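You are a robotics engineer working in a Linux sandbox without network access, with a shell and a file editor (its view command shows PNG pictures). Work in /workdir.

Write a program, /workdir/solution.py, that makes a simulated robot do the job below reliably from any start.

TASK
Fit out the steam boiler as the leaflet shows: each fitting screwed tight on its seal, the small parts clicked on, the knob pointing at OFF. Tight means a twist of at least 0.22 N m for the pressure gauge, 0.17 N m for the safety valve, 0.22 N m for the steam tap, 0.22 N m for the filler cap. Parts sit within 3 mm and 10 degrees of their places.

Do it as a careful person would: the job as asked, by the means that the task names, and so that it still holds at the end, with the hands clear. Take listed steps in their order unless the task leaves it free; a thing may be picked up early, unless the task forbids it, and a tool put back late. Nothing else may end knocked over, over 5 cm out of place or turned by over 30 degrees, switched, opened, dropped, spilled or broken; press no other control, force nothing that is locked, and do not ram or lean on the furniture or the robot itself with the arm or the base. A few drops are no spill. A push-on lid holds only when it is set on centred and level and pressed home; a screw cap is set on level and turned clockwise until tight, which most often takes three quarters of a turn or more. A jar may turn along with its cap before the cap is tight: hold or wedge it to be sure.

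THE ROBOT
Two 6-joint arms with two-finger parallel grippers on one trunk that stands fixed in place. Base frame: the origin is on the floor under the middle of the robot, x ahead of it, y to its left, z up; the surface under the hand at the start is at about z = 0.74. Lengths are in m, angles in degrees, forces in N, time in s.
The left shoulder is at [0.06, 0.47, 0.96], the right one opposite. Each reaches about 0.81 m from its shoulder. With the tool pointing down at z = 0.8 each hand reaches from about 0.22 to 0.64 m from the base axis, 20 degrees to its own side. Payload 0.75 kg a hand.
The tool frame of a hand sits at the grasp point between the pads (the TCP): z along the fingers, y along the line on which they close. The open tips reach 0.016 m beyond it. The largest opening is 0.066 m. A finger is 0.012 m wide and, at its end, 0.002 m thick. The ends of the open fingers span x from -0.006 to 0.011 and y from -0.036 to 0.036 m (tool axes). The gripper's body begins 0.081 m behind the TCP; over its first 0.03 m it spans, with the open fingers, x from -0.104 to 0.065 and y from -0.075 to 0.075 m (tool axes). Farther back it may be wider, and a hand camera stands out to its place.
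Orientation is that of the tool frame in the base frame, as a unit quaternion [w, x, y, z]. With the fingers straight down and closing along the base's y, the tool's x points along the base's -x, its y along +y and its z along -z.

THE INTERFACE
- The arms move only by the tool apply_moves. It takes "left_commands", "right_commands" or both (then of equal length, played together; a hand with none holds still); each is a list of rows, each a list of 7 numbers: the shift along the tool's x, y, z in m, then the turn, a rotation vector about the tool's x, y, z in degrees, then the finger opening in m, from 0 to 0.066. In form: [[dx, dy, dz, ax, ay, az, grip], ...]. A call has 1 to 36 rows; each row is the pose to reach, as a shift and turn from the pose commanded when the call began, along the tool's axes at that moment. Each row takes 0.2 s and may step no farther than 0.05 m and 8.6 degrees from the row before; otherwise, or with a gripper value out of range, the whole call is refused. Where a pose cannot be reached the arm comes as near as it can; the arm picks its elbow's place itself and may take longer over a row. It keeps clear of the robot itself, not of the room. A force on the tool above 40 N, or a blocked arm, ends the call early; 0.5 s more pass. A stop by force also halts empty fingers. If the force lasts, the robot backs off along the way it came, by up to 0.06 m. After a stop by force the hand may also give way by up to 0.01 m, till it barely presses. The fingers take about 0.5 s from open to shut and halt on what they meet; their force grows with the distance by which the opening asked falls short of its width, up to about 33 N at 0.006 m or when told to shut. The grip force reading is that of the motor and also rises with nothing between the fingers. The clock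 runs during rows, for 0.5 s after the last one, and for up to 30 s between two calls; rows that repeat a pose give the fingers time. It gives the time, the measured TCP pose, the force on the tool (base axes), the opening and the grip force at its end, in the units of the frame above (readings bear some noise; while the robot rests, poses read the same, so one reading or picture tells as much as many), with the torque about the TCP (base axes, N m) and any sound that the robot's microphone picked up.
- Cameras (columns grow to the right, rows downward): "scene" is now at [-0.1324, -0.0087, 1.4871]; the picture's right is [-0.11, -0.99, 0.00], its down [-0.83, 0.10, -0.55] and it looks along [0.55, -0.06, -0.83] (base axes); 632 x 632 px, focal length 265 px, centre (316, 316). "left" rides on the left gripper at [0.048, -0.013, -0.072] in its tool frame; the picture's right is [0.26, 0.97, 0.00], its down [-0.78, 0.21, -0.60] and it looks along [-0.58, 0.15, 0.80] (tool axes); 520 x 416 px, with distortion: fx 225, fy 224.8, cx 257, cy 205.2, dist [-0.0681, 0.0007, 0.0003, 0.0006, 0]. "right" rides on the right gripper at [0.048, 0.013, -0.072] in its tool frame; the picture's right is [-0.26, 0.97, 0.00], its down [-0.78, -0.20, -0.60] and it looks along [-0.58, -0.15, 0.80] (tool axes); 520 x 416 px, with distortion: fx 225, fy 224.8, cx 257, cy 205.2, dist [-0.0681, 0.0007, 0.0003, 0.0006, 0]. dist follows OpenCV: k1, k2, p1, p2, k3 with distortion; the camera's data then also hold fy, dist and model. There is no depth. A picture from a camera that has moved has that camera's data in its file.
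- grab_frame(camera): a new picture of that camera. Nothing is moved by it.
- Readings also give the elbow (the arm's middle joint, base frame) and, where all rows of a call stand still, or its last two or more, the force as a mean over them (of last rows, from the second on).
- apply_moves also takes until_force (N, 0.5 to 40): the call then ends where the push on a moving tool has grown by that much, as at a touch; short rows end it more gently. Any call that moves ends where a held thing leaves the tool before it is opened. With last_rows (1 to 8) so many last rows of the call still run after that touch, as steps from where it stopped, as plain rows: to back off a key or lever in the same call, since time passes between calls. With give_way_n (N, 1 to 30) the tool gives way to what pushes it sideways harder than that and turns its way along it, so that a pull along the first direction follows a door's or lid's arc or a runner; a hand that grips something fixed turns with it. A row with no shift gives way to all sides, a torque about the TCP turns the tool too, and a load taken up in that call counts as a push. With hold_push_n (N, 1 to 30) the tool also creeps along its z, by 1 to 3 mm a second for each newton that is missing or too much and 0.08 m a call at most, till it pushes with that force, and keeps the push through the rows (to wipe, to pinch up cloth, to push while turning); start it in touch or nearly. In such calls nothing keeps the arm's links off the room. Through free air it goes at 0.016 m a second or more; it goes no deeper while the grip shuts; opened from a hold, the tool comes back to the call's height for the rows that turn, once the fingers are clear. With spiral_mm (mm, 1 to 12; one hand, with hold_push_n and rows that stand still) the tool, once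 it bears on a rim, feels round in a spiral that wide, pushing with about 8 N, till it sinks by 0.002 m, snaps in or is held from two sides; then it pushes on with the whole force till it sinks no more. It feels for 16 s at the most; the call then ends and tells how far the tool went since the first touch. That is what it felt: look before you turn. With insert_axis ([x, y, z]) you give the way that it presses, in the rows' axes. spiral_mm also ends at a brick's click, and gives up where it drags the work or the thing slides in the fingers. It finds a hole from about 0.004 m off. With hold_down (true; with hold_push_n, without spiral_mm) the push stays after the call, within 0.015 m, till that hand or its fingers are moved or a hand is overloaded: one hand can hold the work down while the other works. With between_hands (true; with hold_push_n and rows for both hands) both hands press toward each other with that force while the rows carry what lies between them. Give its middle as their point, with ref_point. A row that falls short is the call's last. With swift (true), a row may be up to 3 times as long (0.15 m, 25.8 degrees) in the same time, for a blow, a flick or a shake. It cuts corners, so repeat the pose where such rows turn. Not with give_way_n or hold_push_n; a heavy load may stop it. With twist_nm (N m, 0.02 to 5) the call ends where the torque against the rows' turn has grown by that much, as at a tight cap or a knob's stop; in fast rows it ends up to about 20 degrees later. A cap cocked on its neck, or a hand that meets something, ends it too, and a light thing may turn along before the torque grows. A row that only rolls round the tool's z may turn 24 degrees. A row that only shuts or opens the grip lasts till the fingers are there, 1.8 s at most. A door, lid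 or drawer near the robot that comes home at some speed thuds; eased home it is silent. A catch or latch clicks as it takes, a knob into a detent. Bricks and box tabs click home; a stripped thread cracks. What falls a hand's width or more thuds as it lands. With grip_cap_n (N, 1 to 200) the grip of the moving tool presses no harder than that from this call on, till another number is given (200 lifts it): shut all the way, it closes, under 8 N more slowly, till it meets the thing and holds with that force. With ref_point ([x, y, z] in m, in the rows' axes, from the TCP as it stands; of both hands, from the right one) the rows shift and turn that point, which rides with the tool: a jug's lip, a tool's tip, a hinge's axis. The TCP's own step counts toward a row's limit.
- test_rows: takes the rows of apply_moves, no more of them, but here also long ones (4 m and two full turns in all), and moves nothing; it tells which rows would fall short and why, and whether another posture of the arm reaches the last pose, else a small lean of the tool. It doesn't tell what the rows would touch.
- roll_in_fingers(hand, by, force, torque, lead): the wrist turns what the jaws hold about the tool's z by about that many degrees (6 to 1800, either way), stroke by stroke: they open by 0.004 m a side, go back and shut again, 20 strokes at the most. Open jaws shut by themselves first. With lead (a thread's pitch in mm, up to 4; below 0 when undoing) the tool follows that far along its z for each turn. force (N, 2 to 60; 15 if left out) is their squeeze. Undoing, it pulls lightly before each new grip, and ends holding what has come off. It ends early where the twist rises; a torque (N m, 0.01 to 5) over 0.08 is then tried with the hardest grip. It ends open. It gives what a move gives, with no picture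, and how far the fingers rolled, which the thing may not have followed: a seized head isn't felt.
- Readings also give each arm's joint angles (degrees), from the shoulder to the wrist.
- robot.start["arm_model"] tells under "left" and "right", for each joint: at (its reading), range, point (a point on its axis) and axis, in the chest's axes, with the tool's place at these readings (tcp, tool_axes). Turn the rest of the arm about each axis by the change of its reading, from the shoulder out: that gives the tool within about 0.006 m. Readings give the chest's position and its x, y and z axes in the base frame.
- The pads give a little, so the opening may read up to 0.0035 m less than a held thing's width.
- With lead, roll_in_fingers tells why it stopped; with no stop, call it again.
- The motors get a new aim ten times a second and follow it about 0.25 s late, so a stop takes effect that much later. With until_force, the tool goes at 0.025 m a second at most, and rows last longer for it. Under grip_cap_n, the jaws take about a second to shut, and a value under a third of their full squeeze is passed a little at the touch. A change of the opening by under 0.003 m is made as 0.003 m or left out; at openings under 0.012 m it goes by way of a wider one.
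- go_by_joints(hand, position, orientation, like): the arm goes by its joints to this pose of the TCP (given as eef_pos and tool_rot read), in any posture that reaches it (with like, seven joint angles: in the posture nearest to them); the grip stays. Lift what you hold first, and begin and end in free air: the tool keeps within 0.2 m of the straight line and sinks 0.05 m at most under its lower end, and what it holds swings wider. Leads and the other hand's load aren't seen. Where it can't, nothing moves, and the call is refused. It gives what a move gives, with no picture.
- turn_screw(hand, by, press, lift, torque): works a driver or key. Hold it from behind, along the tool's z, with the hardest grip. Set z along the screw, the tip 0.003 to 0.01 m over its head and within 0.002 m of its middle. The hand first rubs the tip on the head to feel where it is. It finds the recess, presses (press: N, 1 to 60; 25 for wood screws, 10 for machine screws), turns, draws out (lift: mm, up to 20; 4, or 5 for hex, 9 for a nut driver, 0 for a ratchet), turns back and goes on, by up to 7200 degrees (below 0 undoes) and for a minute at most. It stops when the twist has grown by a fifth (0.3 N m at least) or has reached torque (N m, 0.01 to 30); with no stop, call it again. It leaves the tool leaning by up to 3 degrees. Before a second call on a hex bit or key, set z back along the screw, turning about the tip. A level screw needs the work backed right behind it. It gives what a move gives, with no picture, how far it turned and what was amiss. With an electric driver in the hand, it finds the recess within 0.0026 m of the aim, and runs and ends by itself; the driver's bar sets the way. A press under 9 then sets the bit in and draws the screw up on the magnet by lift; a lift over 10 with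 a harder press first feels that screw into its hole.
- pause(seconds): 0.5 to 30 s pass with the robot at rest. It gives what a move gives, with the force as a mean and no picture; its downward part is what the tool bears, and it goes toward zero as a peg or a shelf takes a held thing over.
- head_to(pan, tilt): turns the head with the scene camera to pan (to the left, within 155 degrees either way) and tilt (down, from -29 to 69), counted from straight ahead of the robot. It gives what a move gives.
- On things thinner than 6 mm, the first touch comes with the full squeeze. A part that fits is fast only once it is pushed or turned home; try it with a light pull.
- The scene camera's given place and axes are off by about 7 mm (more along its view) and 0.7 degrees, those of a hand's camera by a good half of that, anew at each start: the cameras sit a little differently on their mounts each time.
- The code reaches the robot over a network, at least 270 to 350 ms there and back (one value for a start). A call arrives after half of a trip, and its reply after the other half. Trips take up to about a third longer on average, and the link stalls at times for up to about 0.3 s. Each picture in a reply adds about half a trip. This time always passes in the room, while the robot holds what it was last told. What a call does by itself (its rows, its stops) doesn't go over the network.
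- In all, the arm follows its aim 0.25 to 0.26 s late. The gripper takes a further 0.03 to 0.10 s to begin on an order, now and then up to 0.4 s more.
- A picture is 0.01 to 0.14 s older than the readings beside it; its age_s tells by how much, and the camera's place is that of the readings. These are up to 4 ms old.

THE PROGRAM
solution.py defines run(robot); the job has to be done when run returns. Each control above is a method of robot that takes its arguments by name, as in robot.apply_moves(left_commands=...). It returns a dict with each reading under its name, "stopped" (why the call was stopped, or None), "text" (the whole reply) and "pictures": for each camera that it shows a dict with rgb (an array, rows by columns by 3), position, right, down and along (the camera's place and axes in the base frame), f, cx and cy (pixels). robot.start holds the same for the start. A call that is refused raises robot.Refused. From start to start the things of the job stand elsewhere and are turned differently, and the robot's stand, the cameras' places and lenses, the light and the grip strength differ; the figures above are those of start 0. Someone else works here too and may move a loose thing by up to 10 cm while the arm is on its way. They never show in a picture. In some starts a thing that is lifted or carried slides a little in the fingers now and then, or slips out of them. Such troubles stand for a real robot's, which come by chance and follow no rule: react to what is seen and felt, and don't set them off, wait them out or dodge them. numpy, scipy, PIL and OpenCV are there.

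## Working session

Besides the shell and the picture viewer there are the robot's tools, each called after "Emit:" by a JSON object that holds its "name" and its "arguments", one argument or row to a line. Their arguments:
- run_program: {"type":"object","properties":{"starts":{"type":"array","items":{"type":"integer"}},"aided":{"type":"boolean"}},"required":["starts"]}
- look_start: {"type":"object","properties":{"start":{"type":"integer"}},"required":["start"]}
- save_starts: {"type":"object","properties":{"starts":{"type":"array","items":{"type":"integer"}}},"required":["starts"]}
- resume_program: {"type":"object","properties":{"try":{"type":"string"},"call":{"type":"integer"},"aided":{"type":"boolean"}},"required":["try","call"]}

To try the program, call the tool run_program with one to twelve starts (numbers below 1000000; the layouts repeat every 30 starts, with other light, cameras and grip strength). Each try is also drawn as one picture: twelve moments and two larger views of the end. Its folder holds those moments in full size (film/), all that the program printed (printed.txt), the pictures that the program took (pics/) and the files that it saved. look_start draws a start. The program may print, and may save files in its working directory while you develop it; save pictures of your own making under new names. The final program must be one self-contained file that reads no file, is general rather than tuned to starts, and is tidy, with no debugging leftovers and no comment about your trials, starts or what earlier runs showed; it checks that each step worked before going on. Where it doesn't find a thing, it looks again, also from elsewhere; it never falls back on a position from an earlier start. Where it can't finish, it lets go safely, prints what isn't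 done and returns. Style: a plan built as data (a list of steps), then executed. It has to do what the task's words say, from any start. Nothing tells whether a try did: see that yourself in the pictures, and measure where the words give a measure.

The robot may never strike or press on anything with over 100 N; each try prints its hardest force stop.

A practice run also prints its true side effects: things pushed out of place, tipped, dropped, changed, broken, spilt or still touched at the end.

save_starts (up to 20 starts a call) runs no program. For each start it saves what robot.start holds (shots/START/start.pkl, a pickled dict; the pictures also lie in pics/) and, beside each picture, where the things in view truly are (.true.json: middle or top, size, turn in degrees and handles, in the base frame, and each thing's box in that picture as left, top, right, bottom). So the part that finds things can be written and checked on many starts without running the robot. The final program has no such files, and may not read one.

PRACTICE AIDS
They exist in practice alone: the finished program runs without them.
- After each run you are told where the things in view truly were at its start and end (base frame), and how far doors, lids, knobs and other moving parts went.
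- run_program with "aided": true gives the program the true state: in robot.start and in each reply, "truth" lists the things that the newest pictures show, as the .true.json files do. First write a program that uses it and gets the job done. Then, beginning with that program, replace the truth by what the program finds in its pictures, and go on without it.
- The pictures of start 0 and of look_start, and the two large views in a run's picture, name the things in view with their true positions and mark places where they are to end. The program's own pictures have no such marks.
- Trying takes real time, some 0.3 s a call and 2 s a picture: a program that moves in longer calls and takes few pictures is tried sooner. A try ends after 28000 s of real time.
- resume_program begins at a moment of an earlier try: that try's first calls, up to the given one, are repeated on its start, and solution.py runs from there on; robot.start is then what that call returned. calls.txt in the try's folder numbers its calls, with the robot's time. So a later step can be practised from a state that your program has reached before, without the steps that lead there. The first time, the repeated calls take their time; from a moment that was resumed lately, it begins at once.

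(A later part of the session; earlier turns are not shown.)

```bash
cd /workdir && ls && wc -l src/*.py dev/*.py && cat mk.sh && cat src/a_geometry.py src/b_arm.py
```

```text
dev
mk.sh
pics
runs
shots
solution.py
src
start0
tab.py
   102 src/a_geometry.py
   180 src/b_arm.py
   128 src/c_space.py
   131 src/d_solids.py
   210 src/e_vision.py
   137 src/f_things.py
   307 src/g_world.py
    79 src/h_moves.py
    96 src/i_grasps.py
   103 src/j_hands.py
   131 dev/a_geometry.py
    40 dev/ba.py
   121 dev/base.py
    43 dev/boil.py
    14 dev/boil2.py
    20 dev/cam.py
    13 dev/e1.py
    23 dev/e10.py
    17 dev/e11.py
    12 dev/e12.py
    17 dev/e13.py
    18 dev/e2.py
    27 dev/e3.py
    64 dev/e4.py
    17 dev/e5.py
    20 dev/e6.py
    19 dev/e7.py
    26 dev/e8.py
    21 dev/e9.py
    21 dev/fake.py
    20 dev/fing.py
    48 dev/fing2.py
    32 dev/hlp.py
    58 dev/kba.py
    35 dev/kin.py
    37 dev/lib.py
    17 dev/mont.py
    35 dev/pm.py
    61 dev/rec.py
    15 dev/show.py
     3 dev/sub.py
     6 dev/sv.py
    24 dev/t1.py
    27 dev/t10.py
    24 dev/t11.py
     7 dev/t12.py
    15 dev/t13.py
    18 dev/t14.py
    21 dev/t15.py
    16 dev/t16.py
    13 dev/t17.py
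    25 dev/t18.py
     9 dev/t19.py
    16 dev/t2.py
     8 dev/t20.py
    13 dev/t21.py
    15 dev/t22.py
    12 dev/t23.py
     6 dev/t24.py
     6 dev/t25.py
    22 dev/t26.py
    17 dev/t27.py
    18 dev/t28.py
    15 dev/t3.py
    23 dev/t4.py
    22 dev/t5.py
    21 dev/t6.py
    12 dev/t7.py
    28 dev/t8.py
    19 dev/t9.py
    15 dev/top.py
   114 dev/vis0.py
  3125 total
#!/bin/bash
# usage: mk.sh experiment.py  -> builds solution.py from src + recorder + experiment
cd /workdir && cat src/[a-y]_*.py dev/rec.py dev/hlp.py dev/$1 > solution.py && python3 -c "import ast;ast.parse(open('solution.py').read())"
from functools import cached_property

import cv2
import numpy as np
from scipy.spatial import ConvexHull
from scipy.spatial.transform import Rotation

# ---------------------------------------------------------------------------- rigid geometry
# Poses are 4x4 matrices, lengths are in metres and angles in degrees.

MM = 0.001
UP = np.array([0.0, 0.0, 1.0])
norm = np.linalg.norm


def unit(v):
    return np.asarray(v, float) / np.maximum(norm(v, axis=-1, keepdims=True), 1e-12)


def ramp(value, low, high):
    return np.clip((value - low) / (high - low), 0, 1)


def turn(vector):
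    return Rotation.from_rotvec(np.radians(vector)).as_matrix()


def turn_of(R):
    return Rotation.from_matrix(R).as_rotvec(degrees=True)


def pose(p=(0, 0, 0), R=None):
    T = np.eye(4)
    T[:3, 3] = p
    if R is not None:
        T[:3, :3] = R
    return T


def identities(shape):
    return np.tile(np.eye(4), shape + (1, 1))


def rot(axis, angle):
    """The turn about the axis 'x', 'y' or 'z'; an array of angles gives an array of poses."""
    i, j = {'x': (1, 2), 'y': (2, 0), 'z': (0, 1)}[axis]
    T = identities(np.shape(angle))
    T[..., i, i] = T[..., j, j] = np.cos(np.radians(angle))
    T[..., j, i] = np.sin(np.radians(angle))
    T[..., i, j] = -T[..., j, i]
    return T


def shift(x=0.0, y=0.0, z=0.0):
    T = identities(np.broadcast(x, y, z).shape)
    T[..., 0, 3], T[..., 1, 3], T[..., 2, 3] = x, y, z
    return T


def inverse(T):
    return np.linalg.inv(T)


def apply(T, points):
    points = np.asarray(points, float)
    if points.ndim == 1:
        return T[..., :3, :3] @ points + T[..., :3, 3]
    return points @ np.swapaxes(T[..., :3, :3], -1, -2) + T[..., None, :3, 3]


def nudge(T, x, centre=None):
    """T shifted by x[:3] and turned by x[3:] about a centre, all in the outer frame."""
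    x = np.asarray(x, float)
    centre = T[:3, 3] if centre is None else centre
    move = identities(x.shape[:-1])
    move[..., :3, :3] = turn(x[..., 3:6])
    move[..., :3, 3] = centre + x[..., :3] - move[..., :3, :3] @ centre
    return move @ T


def gap(A, B):
    """The nudge that takes pose B to pose A."""
    return np.r_[A[:3, 3] - B[:3, 3], turn_of(A[:3, :3] @ B[:3, :3].T)]


def between(A, B, step=0.006, swing=3.0):
    """Poses along the straight way from A to B, both included."""
    x = gap(B, A)
    count = int(max(norm(x[:3]) / step, norm(x[3:]) / swing)) + 2
    return nudge(A, np.linspace(0, 1, count)[:, None] * x)


def wrap(angle, period=360.0):
    return (angle + period / 2) % period - period / 2


def heading(v):
    return np.degrees(np.arctan2(v[..., 1], v[..., 0]))


def angle_between(a, b):
    return np.degrees(np.arccos(np.clip((unit(a) * unit(b)).sum(-1), -1, 1)))


# ---------------------------------------------------------------------------- the arms
# Joints: waist, shoulder, elbow, forearm roll, wrist pitch, wrist roll.

SIDES = ('left', 'right')
SIGN = {'left': 1, 'right': -1}
SHOULDER = {side: np.array([0.06, 0.47 * SIGN[side], 0.96]) for side in SIDES}
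UPPER_ARM, CRANK, FOREARM, HAND = np.hypot(0.3, 0.06), np.degrees(np.arctan2(0.06, 0.3)), 0.3, 0.2
LOWEST = np.array([-110, -70, 34, -160, 15, -168.0])
HIGHEST = np.array([110, 64, 165, 160, 119, 168.0])
STIFFNESS = np.array([120, 290, 290, 58, 130, 20.0])  # N m per radian
WIDE = 0.066
TIP = np.array([0.0043, 0.0, 0.016])

class Trouble(Exception):
    """A step went otherwise than planned."""


def forward(side, q):
    """The tool pose at joint angles q."""
    q = np.moveaxis(np.asarray(q, float), -1, 0)
    return (shift(*SHOULDER[side]) @ rot('z', q[0]) @ rot('y', q[1]) @ shift(0.06, 0, 0.3) @ rot('y', q[2])
            @ shift(z=FOREARM) @ rot('z', q[3]) @ rot('y', q[4]) @ rot('z', q[5]) @ shift(z=HAND))


def solve(side, T):
    """The joint angles for tool pose T, with the elbow up and the wrist bent down."""
    wrist = T[..., :3, 3] - HAND * T[..., :3, 2] - SHOULDER[side]
    cosine = ((wrist ** 2).sum(-1) - UPPER_ARM ** 2 - FOREARM ** 2) / (2 * UPPER_ARM * FOREARM)
    bend = np.arccos(np.clip(cosine, -1, 1))
    pitch = np.arctan2(norm(wrist[..., :2], axis=-1), wrist[..., 2]) \
        - np.arctan2(FOREARM * np.sin(bend), UPPER_ARM + FOREARM * np.cos(bend))
    waist, shoulder, elbow = heading(wrist), np.degrees(pitch) - CRANK, np.degrees(bend) + CRANK
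    M = rot('y', -shoulder - elbow) @ rot('z', -waist) @ T
    return np.stack([waist, shoulder, elbow, heading(M[..., :2, 2]), angle_between(M[..., :3, 2], UP),
                     heading(M[..., 2, :2] * [-1, 1])], -1)


def slack(q):
    """Degrees left to the nearest working limit of a joint; negative beyond one."""
    return np.minimum(q - LOWEST, HIGHEST - q).min(-1)


def jacobian(side, q, point):
    """How a point on the tool shifts, and the tool turns, for a degree of each joint."""
    T = forward(side, np.vstack([q, q + 0.01 * np.eye(6)])) @ pose(point)
    return np.stack([gap(moved, T[0]) * 100 for moved in T[1:]], 1)


def nominal_mount(side):
    s = SIGN[side]
    axes = np.array([[0.2572 * s, 0.9663, 0], [-0.7755, 0.2064 * s, -0.5966], [-0.5765, 0.1534 * s, 0.8026]])
    return pose([0.048, -0.013 * s, -0.072], Rotation.from_matrix(axes.T).as_matrix())


def servo_model(q):
    """How far each joint sags from its aim, and how far friction makes it trail."""
    _, shoulder, elbow, roll, pitch, _ = np.moveaxis(np.radians(q), -1, 0)
    sine, cosine = np.sin(shoulder + elbow), np.cos(shoulder + elbow)
    upper, fore, one = 0.06 * np.cos(shoulder) + 0.3 * np.sin(shoulder), 0.3 * sine, np.ones(np.shape(roll))
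    hand = HAND * (sine * np.cos(pitch) + cosine * np.sin(pitch) * np.cos(roll))
    sag = [0 * one, 0.03 + 3.83 * upper + 2.31 * fore + 1.71 * hand, -0.35 + 2.43 * fore + 0.19 * hand,
           -2.7 * HAND * sine * np.sin(pitch) * np.sin(roll), 1.2 * hand, 0 * one]
    friction = [0.12 * one, 0.5 + 1.46 * upper + 1.36 * fore + 0.51 * hand, 0.05 + 1.68 * fore - 1.92 * hand,
                0.2 * one, 0.3 * one, 0.25 * one]
    return np.stack(sag, -1), np.stack(friction, -1)


class Arm:
    """One arm: what it was told, what it reads, and where it truly is."""

    def __init__(self, robot, side):
        self.robot, self.side = robot, side
        self.offset = np.zeros(6)
        self.mount, self.stand = nominal_mount(side), np.eye(4)
        self.aim, self.in_step = None, False
        self.lean = np.zeros(6)
        self.grip = WIDE
        self.held, self.in_hand = None, None
        self.take_reading(robot.start)

    def take_reading(self, reply):
        w, x, y, z = reply[self.side + '_tool_rot']
        read = pose(reply[self.side + '_eef_pos'], Rotation.from_quat([x, y, z, w]).as_matrix())
        self.read = solve(self.side, read)
        self.width = reply[self.side + '_gripper_width']
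        self.squeeze = reply[self.side + '_grasp_force']
        self.force = np.array(reply[self.side + '_contact_force'])
        self.reply = reply

    @property
    def q(self):
        return self.read + self.offset

    @property
    def tool(self):
        return self.tool_at(self.q)

    def tool_at(self, q):
        return self.stand @ forward(self.side, q)

    def joints_for(self, T):
        return solve(self.side, inverse(self.stand) @ T)

    def jump(self, q):
        """Goes by the joints through free air, which also makes the commanded pose known."""
        aim = q - self.offset - servo_model(q)[0]
        T = forward(self.side, aim)
        x, y, z, w = Rotation.from_matrix(T[:3, :3]).as_quat()
        like = np.insert(aim * [-SIGN[self.side], 1, 1, -SIGN[self.side], 1, -SIGN[self.side]], 2, 0)
        self.take_reading(self.robot.go_by_joints(hand=self.side, position=T[:3, 3].tolist(),
                                                  orientation=[w, x, y, z], like=like.tolist()))
        self.aim, self.in_step, self.lean = aim, True, np.zeros(6)

    def command(self, aims, pace=1.0, wait=0, **options):
        """Plays a path of commanded joint angles; pace is the share of the top speed."""
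        aims = np.vstack([self.aim, aims])
        T = forward(self.side, aims)
        swing = Rotation.from_matrix(np.swapaxes(T[:-1, :3, :3], 1, 2) @ T[1:, :3, :3]).magnitude()
        lengths = np.maximum.reduce([norm(np.diff(T[:, :3, 3], axis=0), axis=1) / 0.042, np.degrees(swing) / 7.6,
                                     np.abs(np.diff(aims, axis=0)).max(1) / 10]) / pace
        clock = np.r_[0, np.cumsum(lengths + 1e-9)]
        ticks = np.linspace(0, clock[-1], int(clock[-1]) + 2)[1:]
        aims = np.stack([np.interp(ticks, clock, joint) for joint in aims.T], 1)
        aims = np.vstack([aims, np.tile(aims[-1], (wait, 1))])
        while len(aims):
            steps = inverse(forward(self.side, self.aim)) @ forward(self.side, aims[:36])
            turns = turn_of(steps[:, :3, :3])
            count = 1 + int(np.cumprod(norm(np.diff(turns, axis=0), axis=1) < 8.5).sum())
            rows = np.c_[steps[:, :3, 3], turns, np.full(len(steps), self.grip)][:count]
            lead = self.aim - self.read
            reply = self.robot.apply_moves(**{self.side + '_commands': rows.tolist()}, **options)
            self.take_reading(reply)
            self.aim, aims = aims[count - 1], aims[count:]
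            if reply['stopped'] or 'out of reach' in reply['text']:
                self.aim, self.in_step = self.read + (0 if reply['stopped'] else np.clip(lead, -1, 1)), False
                return False
        return True

    def follow(self, path, **options):
        """Leads the joints along a path of true angles, allowing for their sag and friction."""
        path = np.vstack([self.q, path])
        leans = [self.lean]
        for step in np.diff(path, axis=0):
            leans.append(np.clip(leans[-1] + step / 0.2, -1, 1))
        sag, friction = servo_model(path)
        aims = path - self.offset - sag + 0.85 * friction * leans
        aims += (self.aim - aims[0]) * np.exp(-norm(path - path[0], axis=1, keepdims=True) / 40)
        self.lean = leans[-1]
        return self.command(aims[1:], **options)

    def slide(self, T, **options):
        """Moves the tool along a straight line."""
        path = self.joints_for(between(self.tool, T)[1:])
        if slack(path).min() < -5:
            raise Trouble('the arm cannot reach that far')
        return self.follow(path, **options)

    def nudge(self, x, point, **options):
        """Shifts and turns the commanded pose by x about a point that rides on the tool."""
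        aim = self.tool_at(self.aim)
        return self.command(self.joints_for(between(aim, nudge(aim, x, apply(aim, point)))[1:]), **options)

    def yielding(self, point, force):
        """The degrees by which the joints' aims must lead for a point on the tool to push with this force."""
        return np.degrees(np.degrees(jacobian(self.side, self.q, point)[:3]).T @ force / STIFFNESS)

    def home_in(self, T, point, across=0.6 * MM, tries=10):
        """Comes down on T in small steps, which keeps the sticking joints sliding one way, and takes out at
        each step what a point on the tool is off sideways."""
        for _ in range(tries):
            error = gap(T @ pose(point), self.tool @ pose(point))
            if error[2] > -1.0 * MM and norm(error[:2]) < across:
                return True
            step = error * [0.6, 0.6, 0, 0.4, 0.4, 0.4]
            step[2] = np.clip(0.65 * error[2], -3.5 * MM, 0)
            if not self.nudge(step, point):
                raise Trouble(f'the {self.side} arm was stopped')
        return False
```

```bash
cd /workdir && cat src/c_space.py src/d_solids.py src/f_things.py
```

```text
# ---------------------------------------------------------------------------- free space

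TABLE = 0.74


class Bulk:
    """A box or an upright cylinder in its own frame, for keeping clear of."""

    def __init__(self, T, half, round_=False):
        self.T, self.half, self.round = T, np.asarray(half, float), round_
        self.back, self.radius = inverse(T), norm(half)

    def moved(self, T):
        return Bulk(T @ self.T, self.half, self.round)

    def distance(self, points):
        d = np.abs(points @ self.back[:3, :3].T + self.back[:3, 3])
        if self.round:
            d = np.stack([np.hypot(d[..., 0], d[..., 1]), d[..., 2]], -1)
        d -= self.half[-d.shape[-1]:]
        return norm(np.maximum(d, 0), axis=-1) + np.minimum(d.max(-1), 0)

    def surface(self):
        """Points spread over the outside."""
        heights = np.linspace(-1, 1, int(self.half[2] / 0.006) + 2)
        angles = np.radians(np.arange(0, 360, 30))
        ring = np.c_[np.cos(angles), np.sin(angles)] if self.round else \
            np.array([(1, 1), (1, -1), (-1, 1), (-1, -1)])
        return apply(self.T, np.array([[x, y, z] for z in heights for x, y in ring]) * self.half)


def post(radius, low, high, at=(0, 0)):
    """A cylinder from sizes in mm."""
    return Bulk(shift(at[0] * MM, at[1] * MM, (low + high) / 2 * MM),
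                np.array([radius, radius, (high - low) / 2]) * MM, True)


def slab(x, y, z):
    """A box from its spans in mm."""
    spans = np.array([x, y, z]) * MM
    return Bulk(pose(spans.mean(1)), np.diff(spans)[:, 0] / 2)


def finger_section(z):
    """The spans of a finger at z along the tool: across it, and outward from the half opening (mm)."""
    return [np.interp(z, [-55, 16], ends) for ends in ((-26.4, -0.65), (23.35, 9.17), (7.13, 0), (32.9, 1.93))]


def gripper_balls():
    """Balls (x, y, z, radius in mm) that cover one finger, and those that cover the rest of the hand."""
    finger = []
    for z in (16, 11, 5, -2, -10, -19, -29, -40, -52, -66):
        low, high, inner, outer = finger_section(z)
        high = 29 if z < -45 else high
        finger += [(x, y, z, (16 - z) * 0.04) for x in np.linspace(low, high, 3)
                   for y in ((inner, outer) if z > -15 else (inner, (inner + outer) / 2, outer))]
    body = [(x, y, -97, 19) for x in (-16, 16) for y in np.linspace(-62, 62, 7)]
    body += [(55, y, -88, 18) for y in (-14, 14)] + [(38, 0, -97, 16)]
    body += [(x, y, z, 23) for x, z in ((-100, -124), (-78, -130), (-50, -130)) for y in (-8, 8)]
    body += [(0, 0, z, 48) for z in (-145, -180, -215)]
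    return np.array(finger) * MM, np.array(body) * MM


FINGER_BALLS, BODY_BALLS = gripper_balls()


def hand_balls(width):
    finger = FINGER_BALLS + [0, width / 2, 0, 0]
    return np.vstack([finger, finger * [1, -1, 1, 1], BODY_BALLS])


def clearance(tools, balls, bulks, enough=0.03):
    """For each tool pose, the least gap between the balls that ride on it and the table or a bulk."""
    tools = tools.reshape(-1, 4, 4)
    points = apply(tools, balls[:, :3])
    gaps = np.minimum((points[..., 2] - TABLE - balls[:, 3]).min(1), enough)
    coarse = apply(tools, np.array([(0, 0, -0.02), (0, 0, -0.13)]))
    reach = [np.max((norm(balls[:, :3] - (0, 0, z), axis=1) + balls[:, 3])[part], initial=0) + enough
             for z, part in ((-0.02, balls[:, 2] > -0.06), (-0.13, balls[:, 2] <= -0.06))]
    for bulk in bulks:
        near = (bulk.distance(coarse) < reach).any(1) & (gaps > -0.004)
        if near.any():
            gaps[near] = np.minimum(gaps[near], (bulk.distance(points[near]) - balls[:, 3]).min(1))
    return gaps


def joint_line(a, b):
    count = int(np.max(np.abs(b - a) * [1, 1, 0.8, 0.3, 0.35, 0.2]) / 1.5) + 2
    return np.linspace(a, b, count)


def route(arm, start, goal, balls, bulks, margin=0.025):
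    """A joint path that keeps a margin, less only where it leaves its start and nears its goal."""
    ends = arm.tool_at(np.array([start, goal]))
    end_gaps = clearance(ends, balls, bulks)

    def line_is_free(a, b):
        T = arm.tool_at(joint_line(a, b))
        wanted = [gap_ - 0.002 + 0.2 * norm(T[:, :3, 3] - end[:3, 3], axis=1) for gap_, end in zip(end_gaps, ends)]
        return np.all(clearance(T, balls, bulks) >= np.minimum(margin, np.minimum(*wanted)))

    def lifted(q, height):
        T = arm.tool_at(q)
        inward = unit((SHOULDER[arm.side] - T[:3, 3]) * [1, 1, 0])
        options = arm.joints_for(np.array([pose(UP * height + inward * d) @ T for d in np.arange(0, 0.16, 0.015)]))
        return next((option for option in options if slack(option) > -3), q)

    heights = (0, 0.04, 0.08, 0.13, 0.19, 0.26)
    leaving, nearing = ([q if h == 0 else lifted(q, h) for h in heights] for q in (start, goal))
    ways = [[start, leaving[i], nearing[j], goal] for i in range(6) for j in range(6)]
    ways.sort(key=lambda way: sum(len(joint_line(a, b)) for a, b in zip(way, way[1:])))
    rng = np.random.default_rng(0)
    for _ in range(40):
        via = (start + goal) / 2 + rng.normal(size=6) * [20, 12, 15, 20, 15, 20] + [0, -25, 10, 0, 0, 0]
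        ways.append([start, leaving[rng.integers(4)], np.clip(via, LOWEST, HIGHEST), nearing[rng.integers(4)], goal])
    checked = {}
    for way in ways:
        for a, b in zip(way, way[1:]):
            key = a.tobytes() + b.tobytes()
            if key not in checked:
                checked[key] = line_is_free(a, b)
            if not checked[key]:
                break
        else:
            return np.vstack([start] + [joint_line(a, b)[1:] for a, b in zip(way, way[1:])])
    return None


# ---------------------------------------------------------------------------- shapes, as cameras see them

RED, GREEN, BLUE, BRASS, STEEL, GREY, BLACK, WHITE, WOOD, VAGUE, HOLE, NOTHING = range(12)


class Solid:
    """A convex body of one material, lofted through rings of corner points."""

    def __init__(self, rings, material):
        a = np.asarray(rings, float)
        b = np.roll(a, -1, 1)
        count, sides = a.shape[:2]
        self.material, self.rings, self.corners = material, a, a.reshape(-1, 3)
        self.centre = self.corners.mean(0)
        self.radius = norm(self.corners - self.centre, axis=1).max()
        caps = [np.cross(a[i], b[i]).sum(0) for i in (0, -1)]
        normals = unit(np.vstack([np.cross(b[1:] - a[:-1], a[1:] - b[:-1]).reshape(-1, 3), caps]))
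        on_face = np.vstack([((a[1:] + b[:-1]) / 2).reshape(-1, 3), a[0, 0], a[-1, 0]])
        self.normals = normals * np.sign(((on_face - self.centre) * normals).sum(1))[:, None]
        self.offsets = (self.normals * on_face).sum(1)
        walls = np.arange((count - 1) * sides).reshape(count - 1, sides)
        bands = np.vstack([np.full(sides, walls.size), walls, np.full(sides, walls.size + 1)])
        self.start = np.vstack([a.reshape(-1, 3), a[:-1].reshape(-1, 3)])
        self.end = np.vstack([b.reshape(-1, 3), a[1:].reshape(-1, 3)])
        self.faces = np.c_[np.r_[bands[:-1].ravel(), walls.ravel()],
                           np.r_[bands[1:].ravel(), np.roll(walls, 1, 1).ravel()]]

    def moved(self, T):
        return Solid(apply(T, self.rings), self.material)

    def hit(self, eye, rays):
        """Distance along each unit ray to this solid, infinite where the ray misses it."""
        slope = rays @ self.normals.T + 1e-12
        t = (self.offsets - self.normals @ eye) / slope
        enter = np.where(slope < 0, t, -np.inf).max(1)
        leave = np.where(slope > 0, t, np.inf).min(1)
        return np.where((enter < leave) & (enter > 0), enter, np.inf)

    def outline(self, eye):
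        """Start, end and outward direction of the edges that bound this solid as seen from the eye."""
        front = self.normals @ eye > self.offsets
        edges = front[self.faces[:, 0]] != front[self.faces[:, 1]]
        return self.start[edges], self.end[edges], self.normals[self.faces[edges]].sum(1)


def lathe(material, profile, at=(0, 0), sides=24, phase=0.0, frame=None):
    """A turned solid from (radius, height) pairs in mm; with few sides, a prism."""
    angles = np.radians(phase + np.arange(sides) * 360 / sides)
    grow = 1 + 3.3 / sides ** 2 if sides > 10 else 1.0
    rings = np.array([np.c_[at[0] + r * grow * np.cos(angles), at[1] + r * grow * np.sin(angles),
                            np.full(sides, z)] for r, z in profile]) * MM
    return Solid(rings if frame is None else apply(frame, rings), material)


def drum(material, radius, low, high, chamfer=0.0, **placing):
    top = [(radius, high - chamfer), (radius - chamfer, high)] if chamfer else [(radius, high)]
    return lathe(material, [(radius, low)] + top, **placing)


def loft(material, *sections):
    """A solid through rectangles, each given as (x span, y span, height) in mm."""
    return Solid(np.array([[(x[0], y[0], z), (x[1], y[0], z), (x[1], y[1], z), (x[0], y[1], z)]
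                           for x, y, z in sections]) * MM, material)


def block(material, x, y, z):
    return loft(material, (x, y, z[0]), (x, y, z[1]))


def ring(material, inner, outer, height, pieces=18):
    """The pieces of a flat ring, from sizes in mm."""
    angles = np.linspace(0, 2 * np.pi, pieces + 1)
    spokes = np.c_[np.cos(angles), np.sin(angles), 0 * angles] * (1 + 3.3 / pieces ** 2)
    return [Solid((np.array([inner * a, outer * a, outer * b, inner * b]) + [[[0, 0, 0]], [[0, 0, height]]]) * MM,
                  material) for a, b in zip(spokes, spokes[1:])]


def within_cone(centres, radii, rays):
    """Which balls each ray from the origin passes through: one row for a ball."""
    along = np.maximum(centres @ rays.T, 0)
    return (centres ** 2).sum(-1)[..., None] - along ** 2 < np.square(radii)[..., None]


class Shape:
    """Solids that move as one."""

    def __init__(self, *solids):
        self.solids = solids
        self.centres = np.array([solid.centre for solid in solids])
        self.radii = np.array([solid.radius for solid in solids])
        self.corners = np.vstack([solid.corners for solid in solids])
        self.centre = (self.corners.min(0) + self.corners.max(0)) / 2
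        self.radius = norm(self.corners - self.centre, axis=1).max()

    @cached_property
    def skin(self):
        """Points spread evenly over the open faces, with their normals and materials; the length
        of a normal is the point's weight, which makes small patches of a colour count for more."""
        rng, samples = np.random.default_rng(0), []
        hulls = [ConvexHull(solid.corners) for solid in self.solids]
        density = 300 / sum(hull.area for hull in hulls)
        for solid, hull in zip(self.solids, hulls):
            a, b, c = np.moveaxis(solid.corners[hull.simplices], 1, 0)
            areas = np.cumsum(norm(np.cross(b - a, c - a), axis=1)) / 2 * density
            faces = np.searchsorted(areas, np.arange(rng.random(), areas[-1]))
            points = np.einsum('nk,nkd->nd', rng.dirichlet([1, 1, 1], len(faces)), solid.corners[hull.simplices[faces]])
            samples.append(np.c_[points, hull.equations[faces, :3], np.full(len(faces), solid.material)])
        samples = np.vstack(samples)
        outside = samples[:, :3] + 0.02 * MM * samples[:, 3:6]
        buried = np.any([(outside @ solid.normals.T < solid.offsets).all(1) for solid in self.solids], 0)
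        samples = samples[~buried & (samples[:, 6] < VAGUE)]
        materials = samples[:, 6].astype(int)
        return samples[:, :3], samples[:, 3:6] / np.sqrt(np.bincount(materials)[materials, None] + 3), materials


def cast(bodies, rays):
    """Distance and material of what each ray meets first; bodies are (shape, pose in the camera's frame)."""
    distance, material = np.full(len(rays), np.inf), np.full(len(rays), NOTHING)
    for shape, T in bodies:
        near = np.flatnonzero(within_cone(apply(T, shape.centre), shape.radius, rays))
        if not len(near):
            continue
        eye, local = -T[:3, 3] @ T[:3, :3], rays[near] @ T[:3, :3]
        for solid, passes in zip(shape.solids, within_cone(shape.centres - eye, shape.radii, local)):
            if passes.any():
                t, which = solid.hit(eye, local[passes]), near[passes]
                closer = t < distance[which]
                distance[which[closer]], material[which[closer]] = t[closer], solid.material
    return distance, material


# ---------------------------------------------------------------------------- the things of the job
# Sizes are in mm. A part's frame lies at its lower end, z along its axis; the boiler's on its top face.

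BOILER_HEIGHT = 0.099
STUDS = {'GAUGE': (100, 13.6, 4.8, 2.2), 'SAFETY': (0, 15.15, 6.45, 3.75), 'STEAM': (-100, 16.85, 8.2, 5.4)}
SITES = {'WATER': (-36, 100), 'OUTLET': (-36, -105), 'red post': (-10, 30), 'green post': (-56, 30),
         'knob pin': (-39, -35), **{name: (56, stud[0]) for name, stud in STUDS.items()}}


def boiler_marks():
    solids = []
    for y, hexagon, radius, bore in STUDS.values():
        solids += [drum(BRASS, hexagon, 0, 4.6, at=(56, y), sides=6), drum(BRASS, radius, 4.6, 22.8, 0.65, at=(56, y)),
                   drum(HOLE, bore, 22.8, 22.85, at=(56, y), sides=14)]
    for site, colour, disc, radius in (('red post', RED, 11.9, 4.7), ('green post', GREEN, 13.4, 6.3)):
        solids += [drum(colour, disc, 0, 0.3, at=SITES[site]), drum(WHITE, radius, 0.3, 8.6, 0.65, at=SITES[site])]
    water, outlet = {'at': SITES['WATER'], 'sides': 32}, {'at': SITES['OUTLET']}
    return solids + [drum(BRASS, 25.9, 0, 4.6, **water), drum(BRASS, 19.25, 4.6, 30.8, 0.65, **water),
                     drum(BLACK, 14.15, 30.8, 30.85, **water), drum(STEEL, 2.85, 0, 11.8, 0.65, at=SITES['knob pin']),
                     drum(STEEL, 10.9, 0, 20, **outlet), drum(HOLE, 5.05, 20, 20.05, **outlet)]


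BOILER_BOX = loft(GREY, ((-88, 98), (-145.6, 145.6), -86), ((-88, 98), (-145.6, 145.6), -3.4),
                  ((-84.6, 94.6), (-142.2, 142.2), 0))
BOILER_MARKS = Shape(*boiler_marks())
BOILER = Shape(BOILER_BOX, *BOILER_MARKS.solids)
BOILER_FOOT = Shape(block(BLACK, (-91, 101), (-149, 149), (-99, -74)), block(GREY, (-7, 17), (-172, 172), (-99, -94)))
BOILER_BULKS = [slab((-90, 100), (-148, 148), (-99, 0)), slab((-7, 17), (-172, 172), (-99, -93)),
                post(26, 0, 4.6, SITES['WATER']), post(19.3, 0, 31, SITES['WATER']), post(11, 0, 20, SITES['OUTLET']),
                post(4.7, 0, 8.6, SITES['red post']), post(6.3, 0, 8.6, SITES['green post']),
                post(2.9, 0, 12, SITES['knob pin'])]
for y_, hexagon_, radius_, _ in STUDS.values():
    BOILER_BULKS += [post(hexagon_, 0, 4.6, (56, y_)), post(radius_, 0, 23, (56, y_))]

LEAFLET = Shape(block(WHITE, (0, 3), (-210, 210), (0, 306)).moved(rot('y', 30)))
LEAFLET_BULK = slab((-4, 40), (-220, 220), (0, 315)).moved(rot('y', 30))
OFF_TABLE = Shape(block(GREY, (-3000, 228), (-3000, 3000), (730, 740)),
                  *(block(GREY, (228, 3000), (680 * s, 3000 * s), (730, 740)) for s in (1, -1)))
ROOM_BULKS = [slab((-300, 190), (-900, 900), (700, 850))] + [post(100, 740, 1020, (60, y)) for y in (-470, 470)]

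FINGER = [Shape(loft(BLACK, ((-26.4, 23.35), (7.13 * s, 32.9 * s), -55), ((-0.65, 9.17), (0, 1.93 * s), 16)))
          for s in (1, -1)]
KNUCKLE = [Shape(drum(BLACK, 13, 7.5 * s, 31 * s, sides=16, frame=shift(0.0166, 0, -0.0511) @ rot('x', -90)),
                 block(BLACK, (-25, 28), (7.5 * s, 32 * s), (-85, -55))) for s in (1, -1)]


class Thing:
    """Something on the table: how it looks, the room it takes, and how a hand may take it."""

    def __init__(self, name, colour, solids, bulks, tilts=(0,), period=0, hold=None, squeeze=12, reversible=False):
        self.name, self.colour, self.shape, self.bulks = name, colour, Shape(*solids), bulks
        self.tilts = tilts            # of its axis, in the poses in which it can rest; the usual one first
        self.period = period          # its look repeats after this turn about its axis; 0 if it is round
        self.hold = hold              # (height, half width, step between the azimuths at which the jaws fit)
        self.squeeze = squeeze        # N, with which it is carried
        self.reversible = reversible  # either end may be up
        self.whole = self.shape       # what it looks like with all that it carries at the start
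        self.middle = UP * self.shape.skin[0][self.shape.skin[2] == colour, 2].mean()
        self.T, self.fitted = None, False

    @property
    def centre(self):
        return apply(self.T, self.middle)

    def resting(self, tilt, x, y, floor):
        """Its pose when it rests at that tilt with its middle over x, y."""
        T = rot('y', tilt) @ pose(-self.middle)
        return shift(x, y, floor - apply(T, self.shape.corners)[:, 2].min()) @ T


def seal(name, colour, inner, outer):
    return Thing(name, colour, ring(colour, inner, outer, 4), [post(outer, 0, 4)], hold=(2, outer, 0),
                 squeeze=20, reversible=True)


def lens(name, colour, radius):
    return Thing(name, colour, [drum(colour, radius, 0, 17, 0.8)], [post(radius, 0, 17)], (0, 90, 180),
                 hold=(11, radius, 0))


SEAL_PEGS = {'black seal': ((-35, -35), 18.2), 'green seal': ((35, -35), 7.7), 'blue seal': ((35, 40), 4.0),
             'red seal': ((-35, 40), 5.7)}
PEG_SEATS = {name: shift(x * MM, y * MM, 0.022) for name, ((x, y), _) in SEAL_PEGS.items()}
FITTING_PEGS = [((40, 38), 18), ((-39, 39), 7.5), ((-39, -45), 4.5), ((40, -45), 6)]
SPOUT = shift(z=0.03) @ rot('y', 90)


def make_things():
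    """Everything that lies about, in the order in which it is best looked for."""
    board = block(WOOD, (-80, 80), (-80, 80), (0, 10))
    pegs = [solid for at, radius in SEAL_PEGS.values()
            for solid in (drum(WOOD, radius + 3.7, 10, 22, at=at), drum(WOOD, radius, 22, 27.6, at=at))]
    lobes = [drum(RED, 6.4, 0, 16, at=rot('z', a)[:2, 0] * 13.6, sides=14) for a in range(0, 360, 60)]
    things = [
        Thing('seal board', WOOD, [board] + pegs, [slab((-80, 80), (-80, 80), (0, 10))]
              + [post(radius + 3.7, 10, 22, at) for at, radius in SEAL_PEGS.values()], period=360),
        Thing('fitting board', WOOD, [board] + [drum(VAGUE, radius, 10, 20, at=at) for at, radius in FITTING_PEGS],
              [slab((-80, 80), (-80, 80), (0, 10))] + [post(radius, 10, 20, at) for at, radius in FITTING_PEGS],
              period=360),
        Thing('stopper stand', WOOD, [drum(WOOD, 22, 0, 20), drum(HOLE, 5, 20, 20.05)], [post(22, 0, 20)]),
        seal('black seal', BLACK, 19.8, 25.8), seal('green seal', GREEN, 9.05, 15.05),
        seal('red seal', RED, 7.25, 13.35), seal('blue seal', BLUE, 5.55, 11.75),
        Thing('filler cap', BLACK, [drum(BLACK, 24.6, 0, 46, 0.8, sides=32)], [post(25, 0, 46)], (0, 90, 180),
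              hold=(34, 24.8, 0)),
        Thing('pressure gauge', WHITE,
              [drum(BRASS, 11.5, 0, 22, sides=6, phase=30), drum(BRASS, 8.5, 22, 27.5),
               drum(VAGUE, 24.75, 27.5, 45, 1.6, sides=32), drum(WHITE, 22.4, 45, 45.05, sides=32)],
              [post(11.5, 0, 27.5), post(24.8, 27.5, 45)], (0, 65, 180), 60, (36.5, 24.75, 0)),
        Thing('strainer', STEEL,
              [drum(STEEL, 12.5, 0, 22), drum(STEEL, 18, 22, 24, sides=32), block(STEEL, (-7, 7), (-2.5, 2.5), (24, 38))],
              [post(12.5, 0, 22), post(18, 22, 24), slab((-7, 7), (-2.5, 2.5), (24, 38))], (0, 80), 180,
              (32, 2.5, 180)),
        Thing('red handwheel', RED, [drum(RED, 20, 0, 16, sides=6)] + lobes, [post(19, 0, 16)], (0, 90, 180), 60,
              (10, 17.6, 60)),
        Thing('safety valve', BRASS,
              [drum(BRASS, 13, 0, 18, sides=6, phase=30), drum(BRASS, 10.45, 18, 30.1),
               lathe(BRASS, [(12.5, 30.1), (12.5, 53.8), (6.3, 57)]), drum(RED, 3, 57, 62, sides=14),
               drum(RED, 6.55, 62, 66), drum(HOLE, 6.8, -0.05, 0)],
              [post(12.7, 0, 54), post(6.6, 54, 66)], (89, 0), 60, (41, 12.5, 0)),
        Thing('steam tap', BRASS,
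              [drum(BRASS, 14.75, 0, 18, sides=6, phase=30), drum(BRASS, 12.15, 18, 45.9, 0.65),
               drum(STEEL, 2.8, 45.9, 57.5, 0.7, sides=14), drum(HOLE, 8.4, -0.05, 0),
               lathe(BRASS, [(5.1, 10), (5.2, 20), (4, 25.8)], sides=14, frame=SPOUT)],
              [post(14.5, 0, 18), post(12.2, 18, 46), post(3, 46, 58), post(5.5, 0, 26).moved(SPOUT)], (95, 0), 360,
              (40, 12.15, 0)),
        Thing('heat knob', BLACK,
              [drum(BLACK, 16.4, 0, 20, 0.9), block(WHITE, (0.8, 15.1), (-2.15, 2.15), (20, 20.1))],
              [post(16.4, 0, 20)], (0, 90, 180), 360, (12, 16.4, 0)),
        Thing('blue stopper', BLUE, [lathe(STEEL, [(3.2, 0), (4.2, 1), (4.2, 16.2)]), drum(BLUE, 10, 16.2, 36, 0.7)],
              [post(4.2, 0, 16), post(10, 16, 36)], (91, 180), hold=(27, 10, 0)),
        lens('green lens', GREEN, 10), lens('red lens', RED, 8.5)]
    things = {thing.name: thing for thing in things}
    things['seal board'].whole = Shape(board, *pegs, *(solid.moved(seat) for name, seat in PEG_SEATS.items()
                                                       for solid in things[name].shape.solids))
    return things
```

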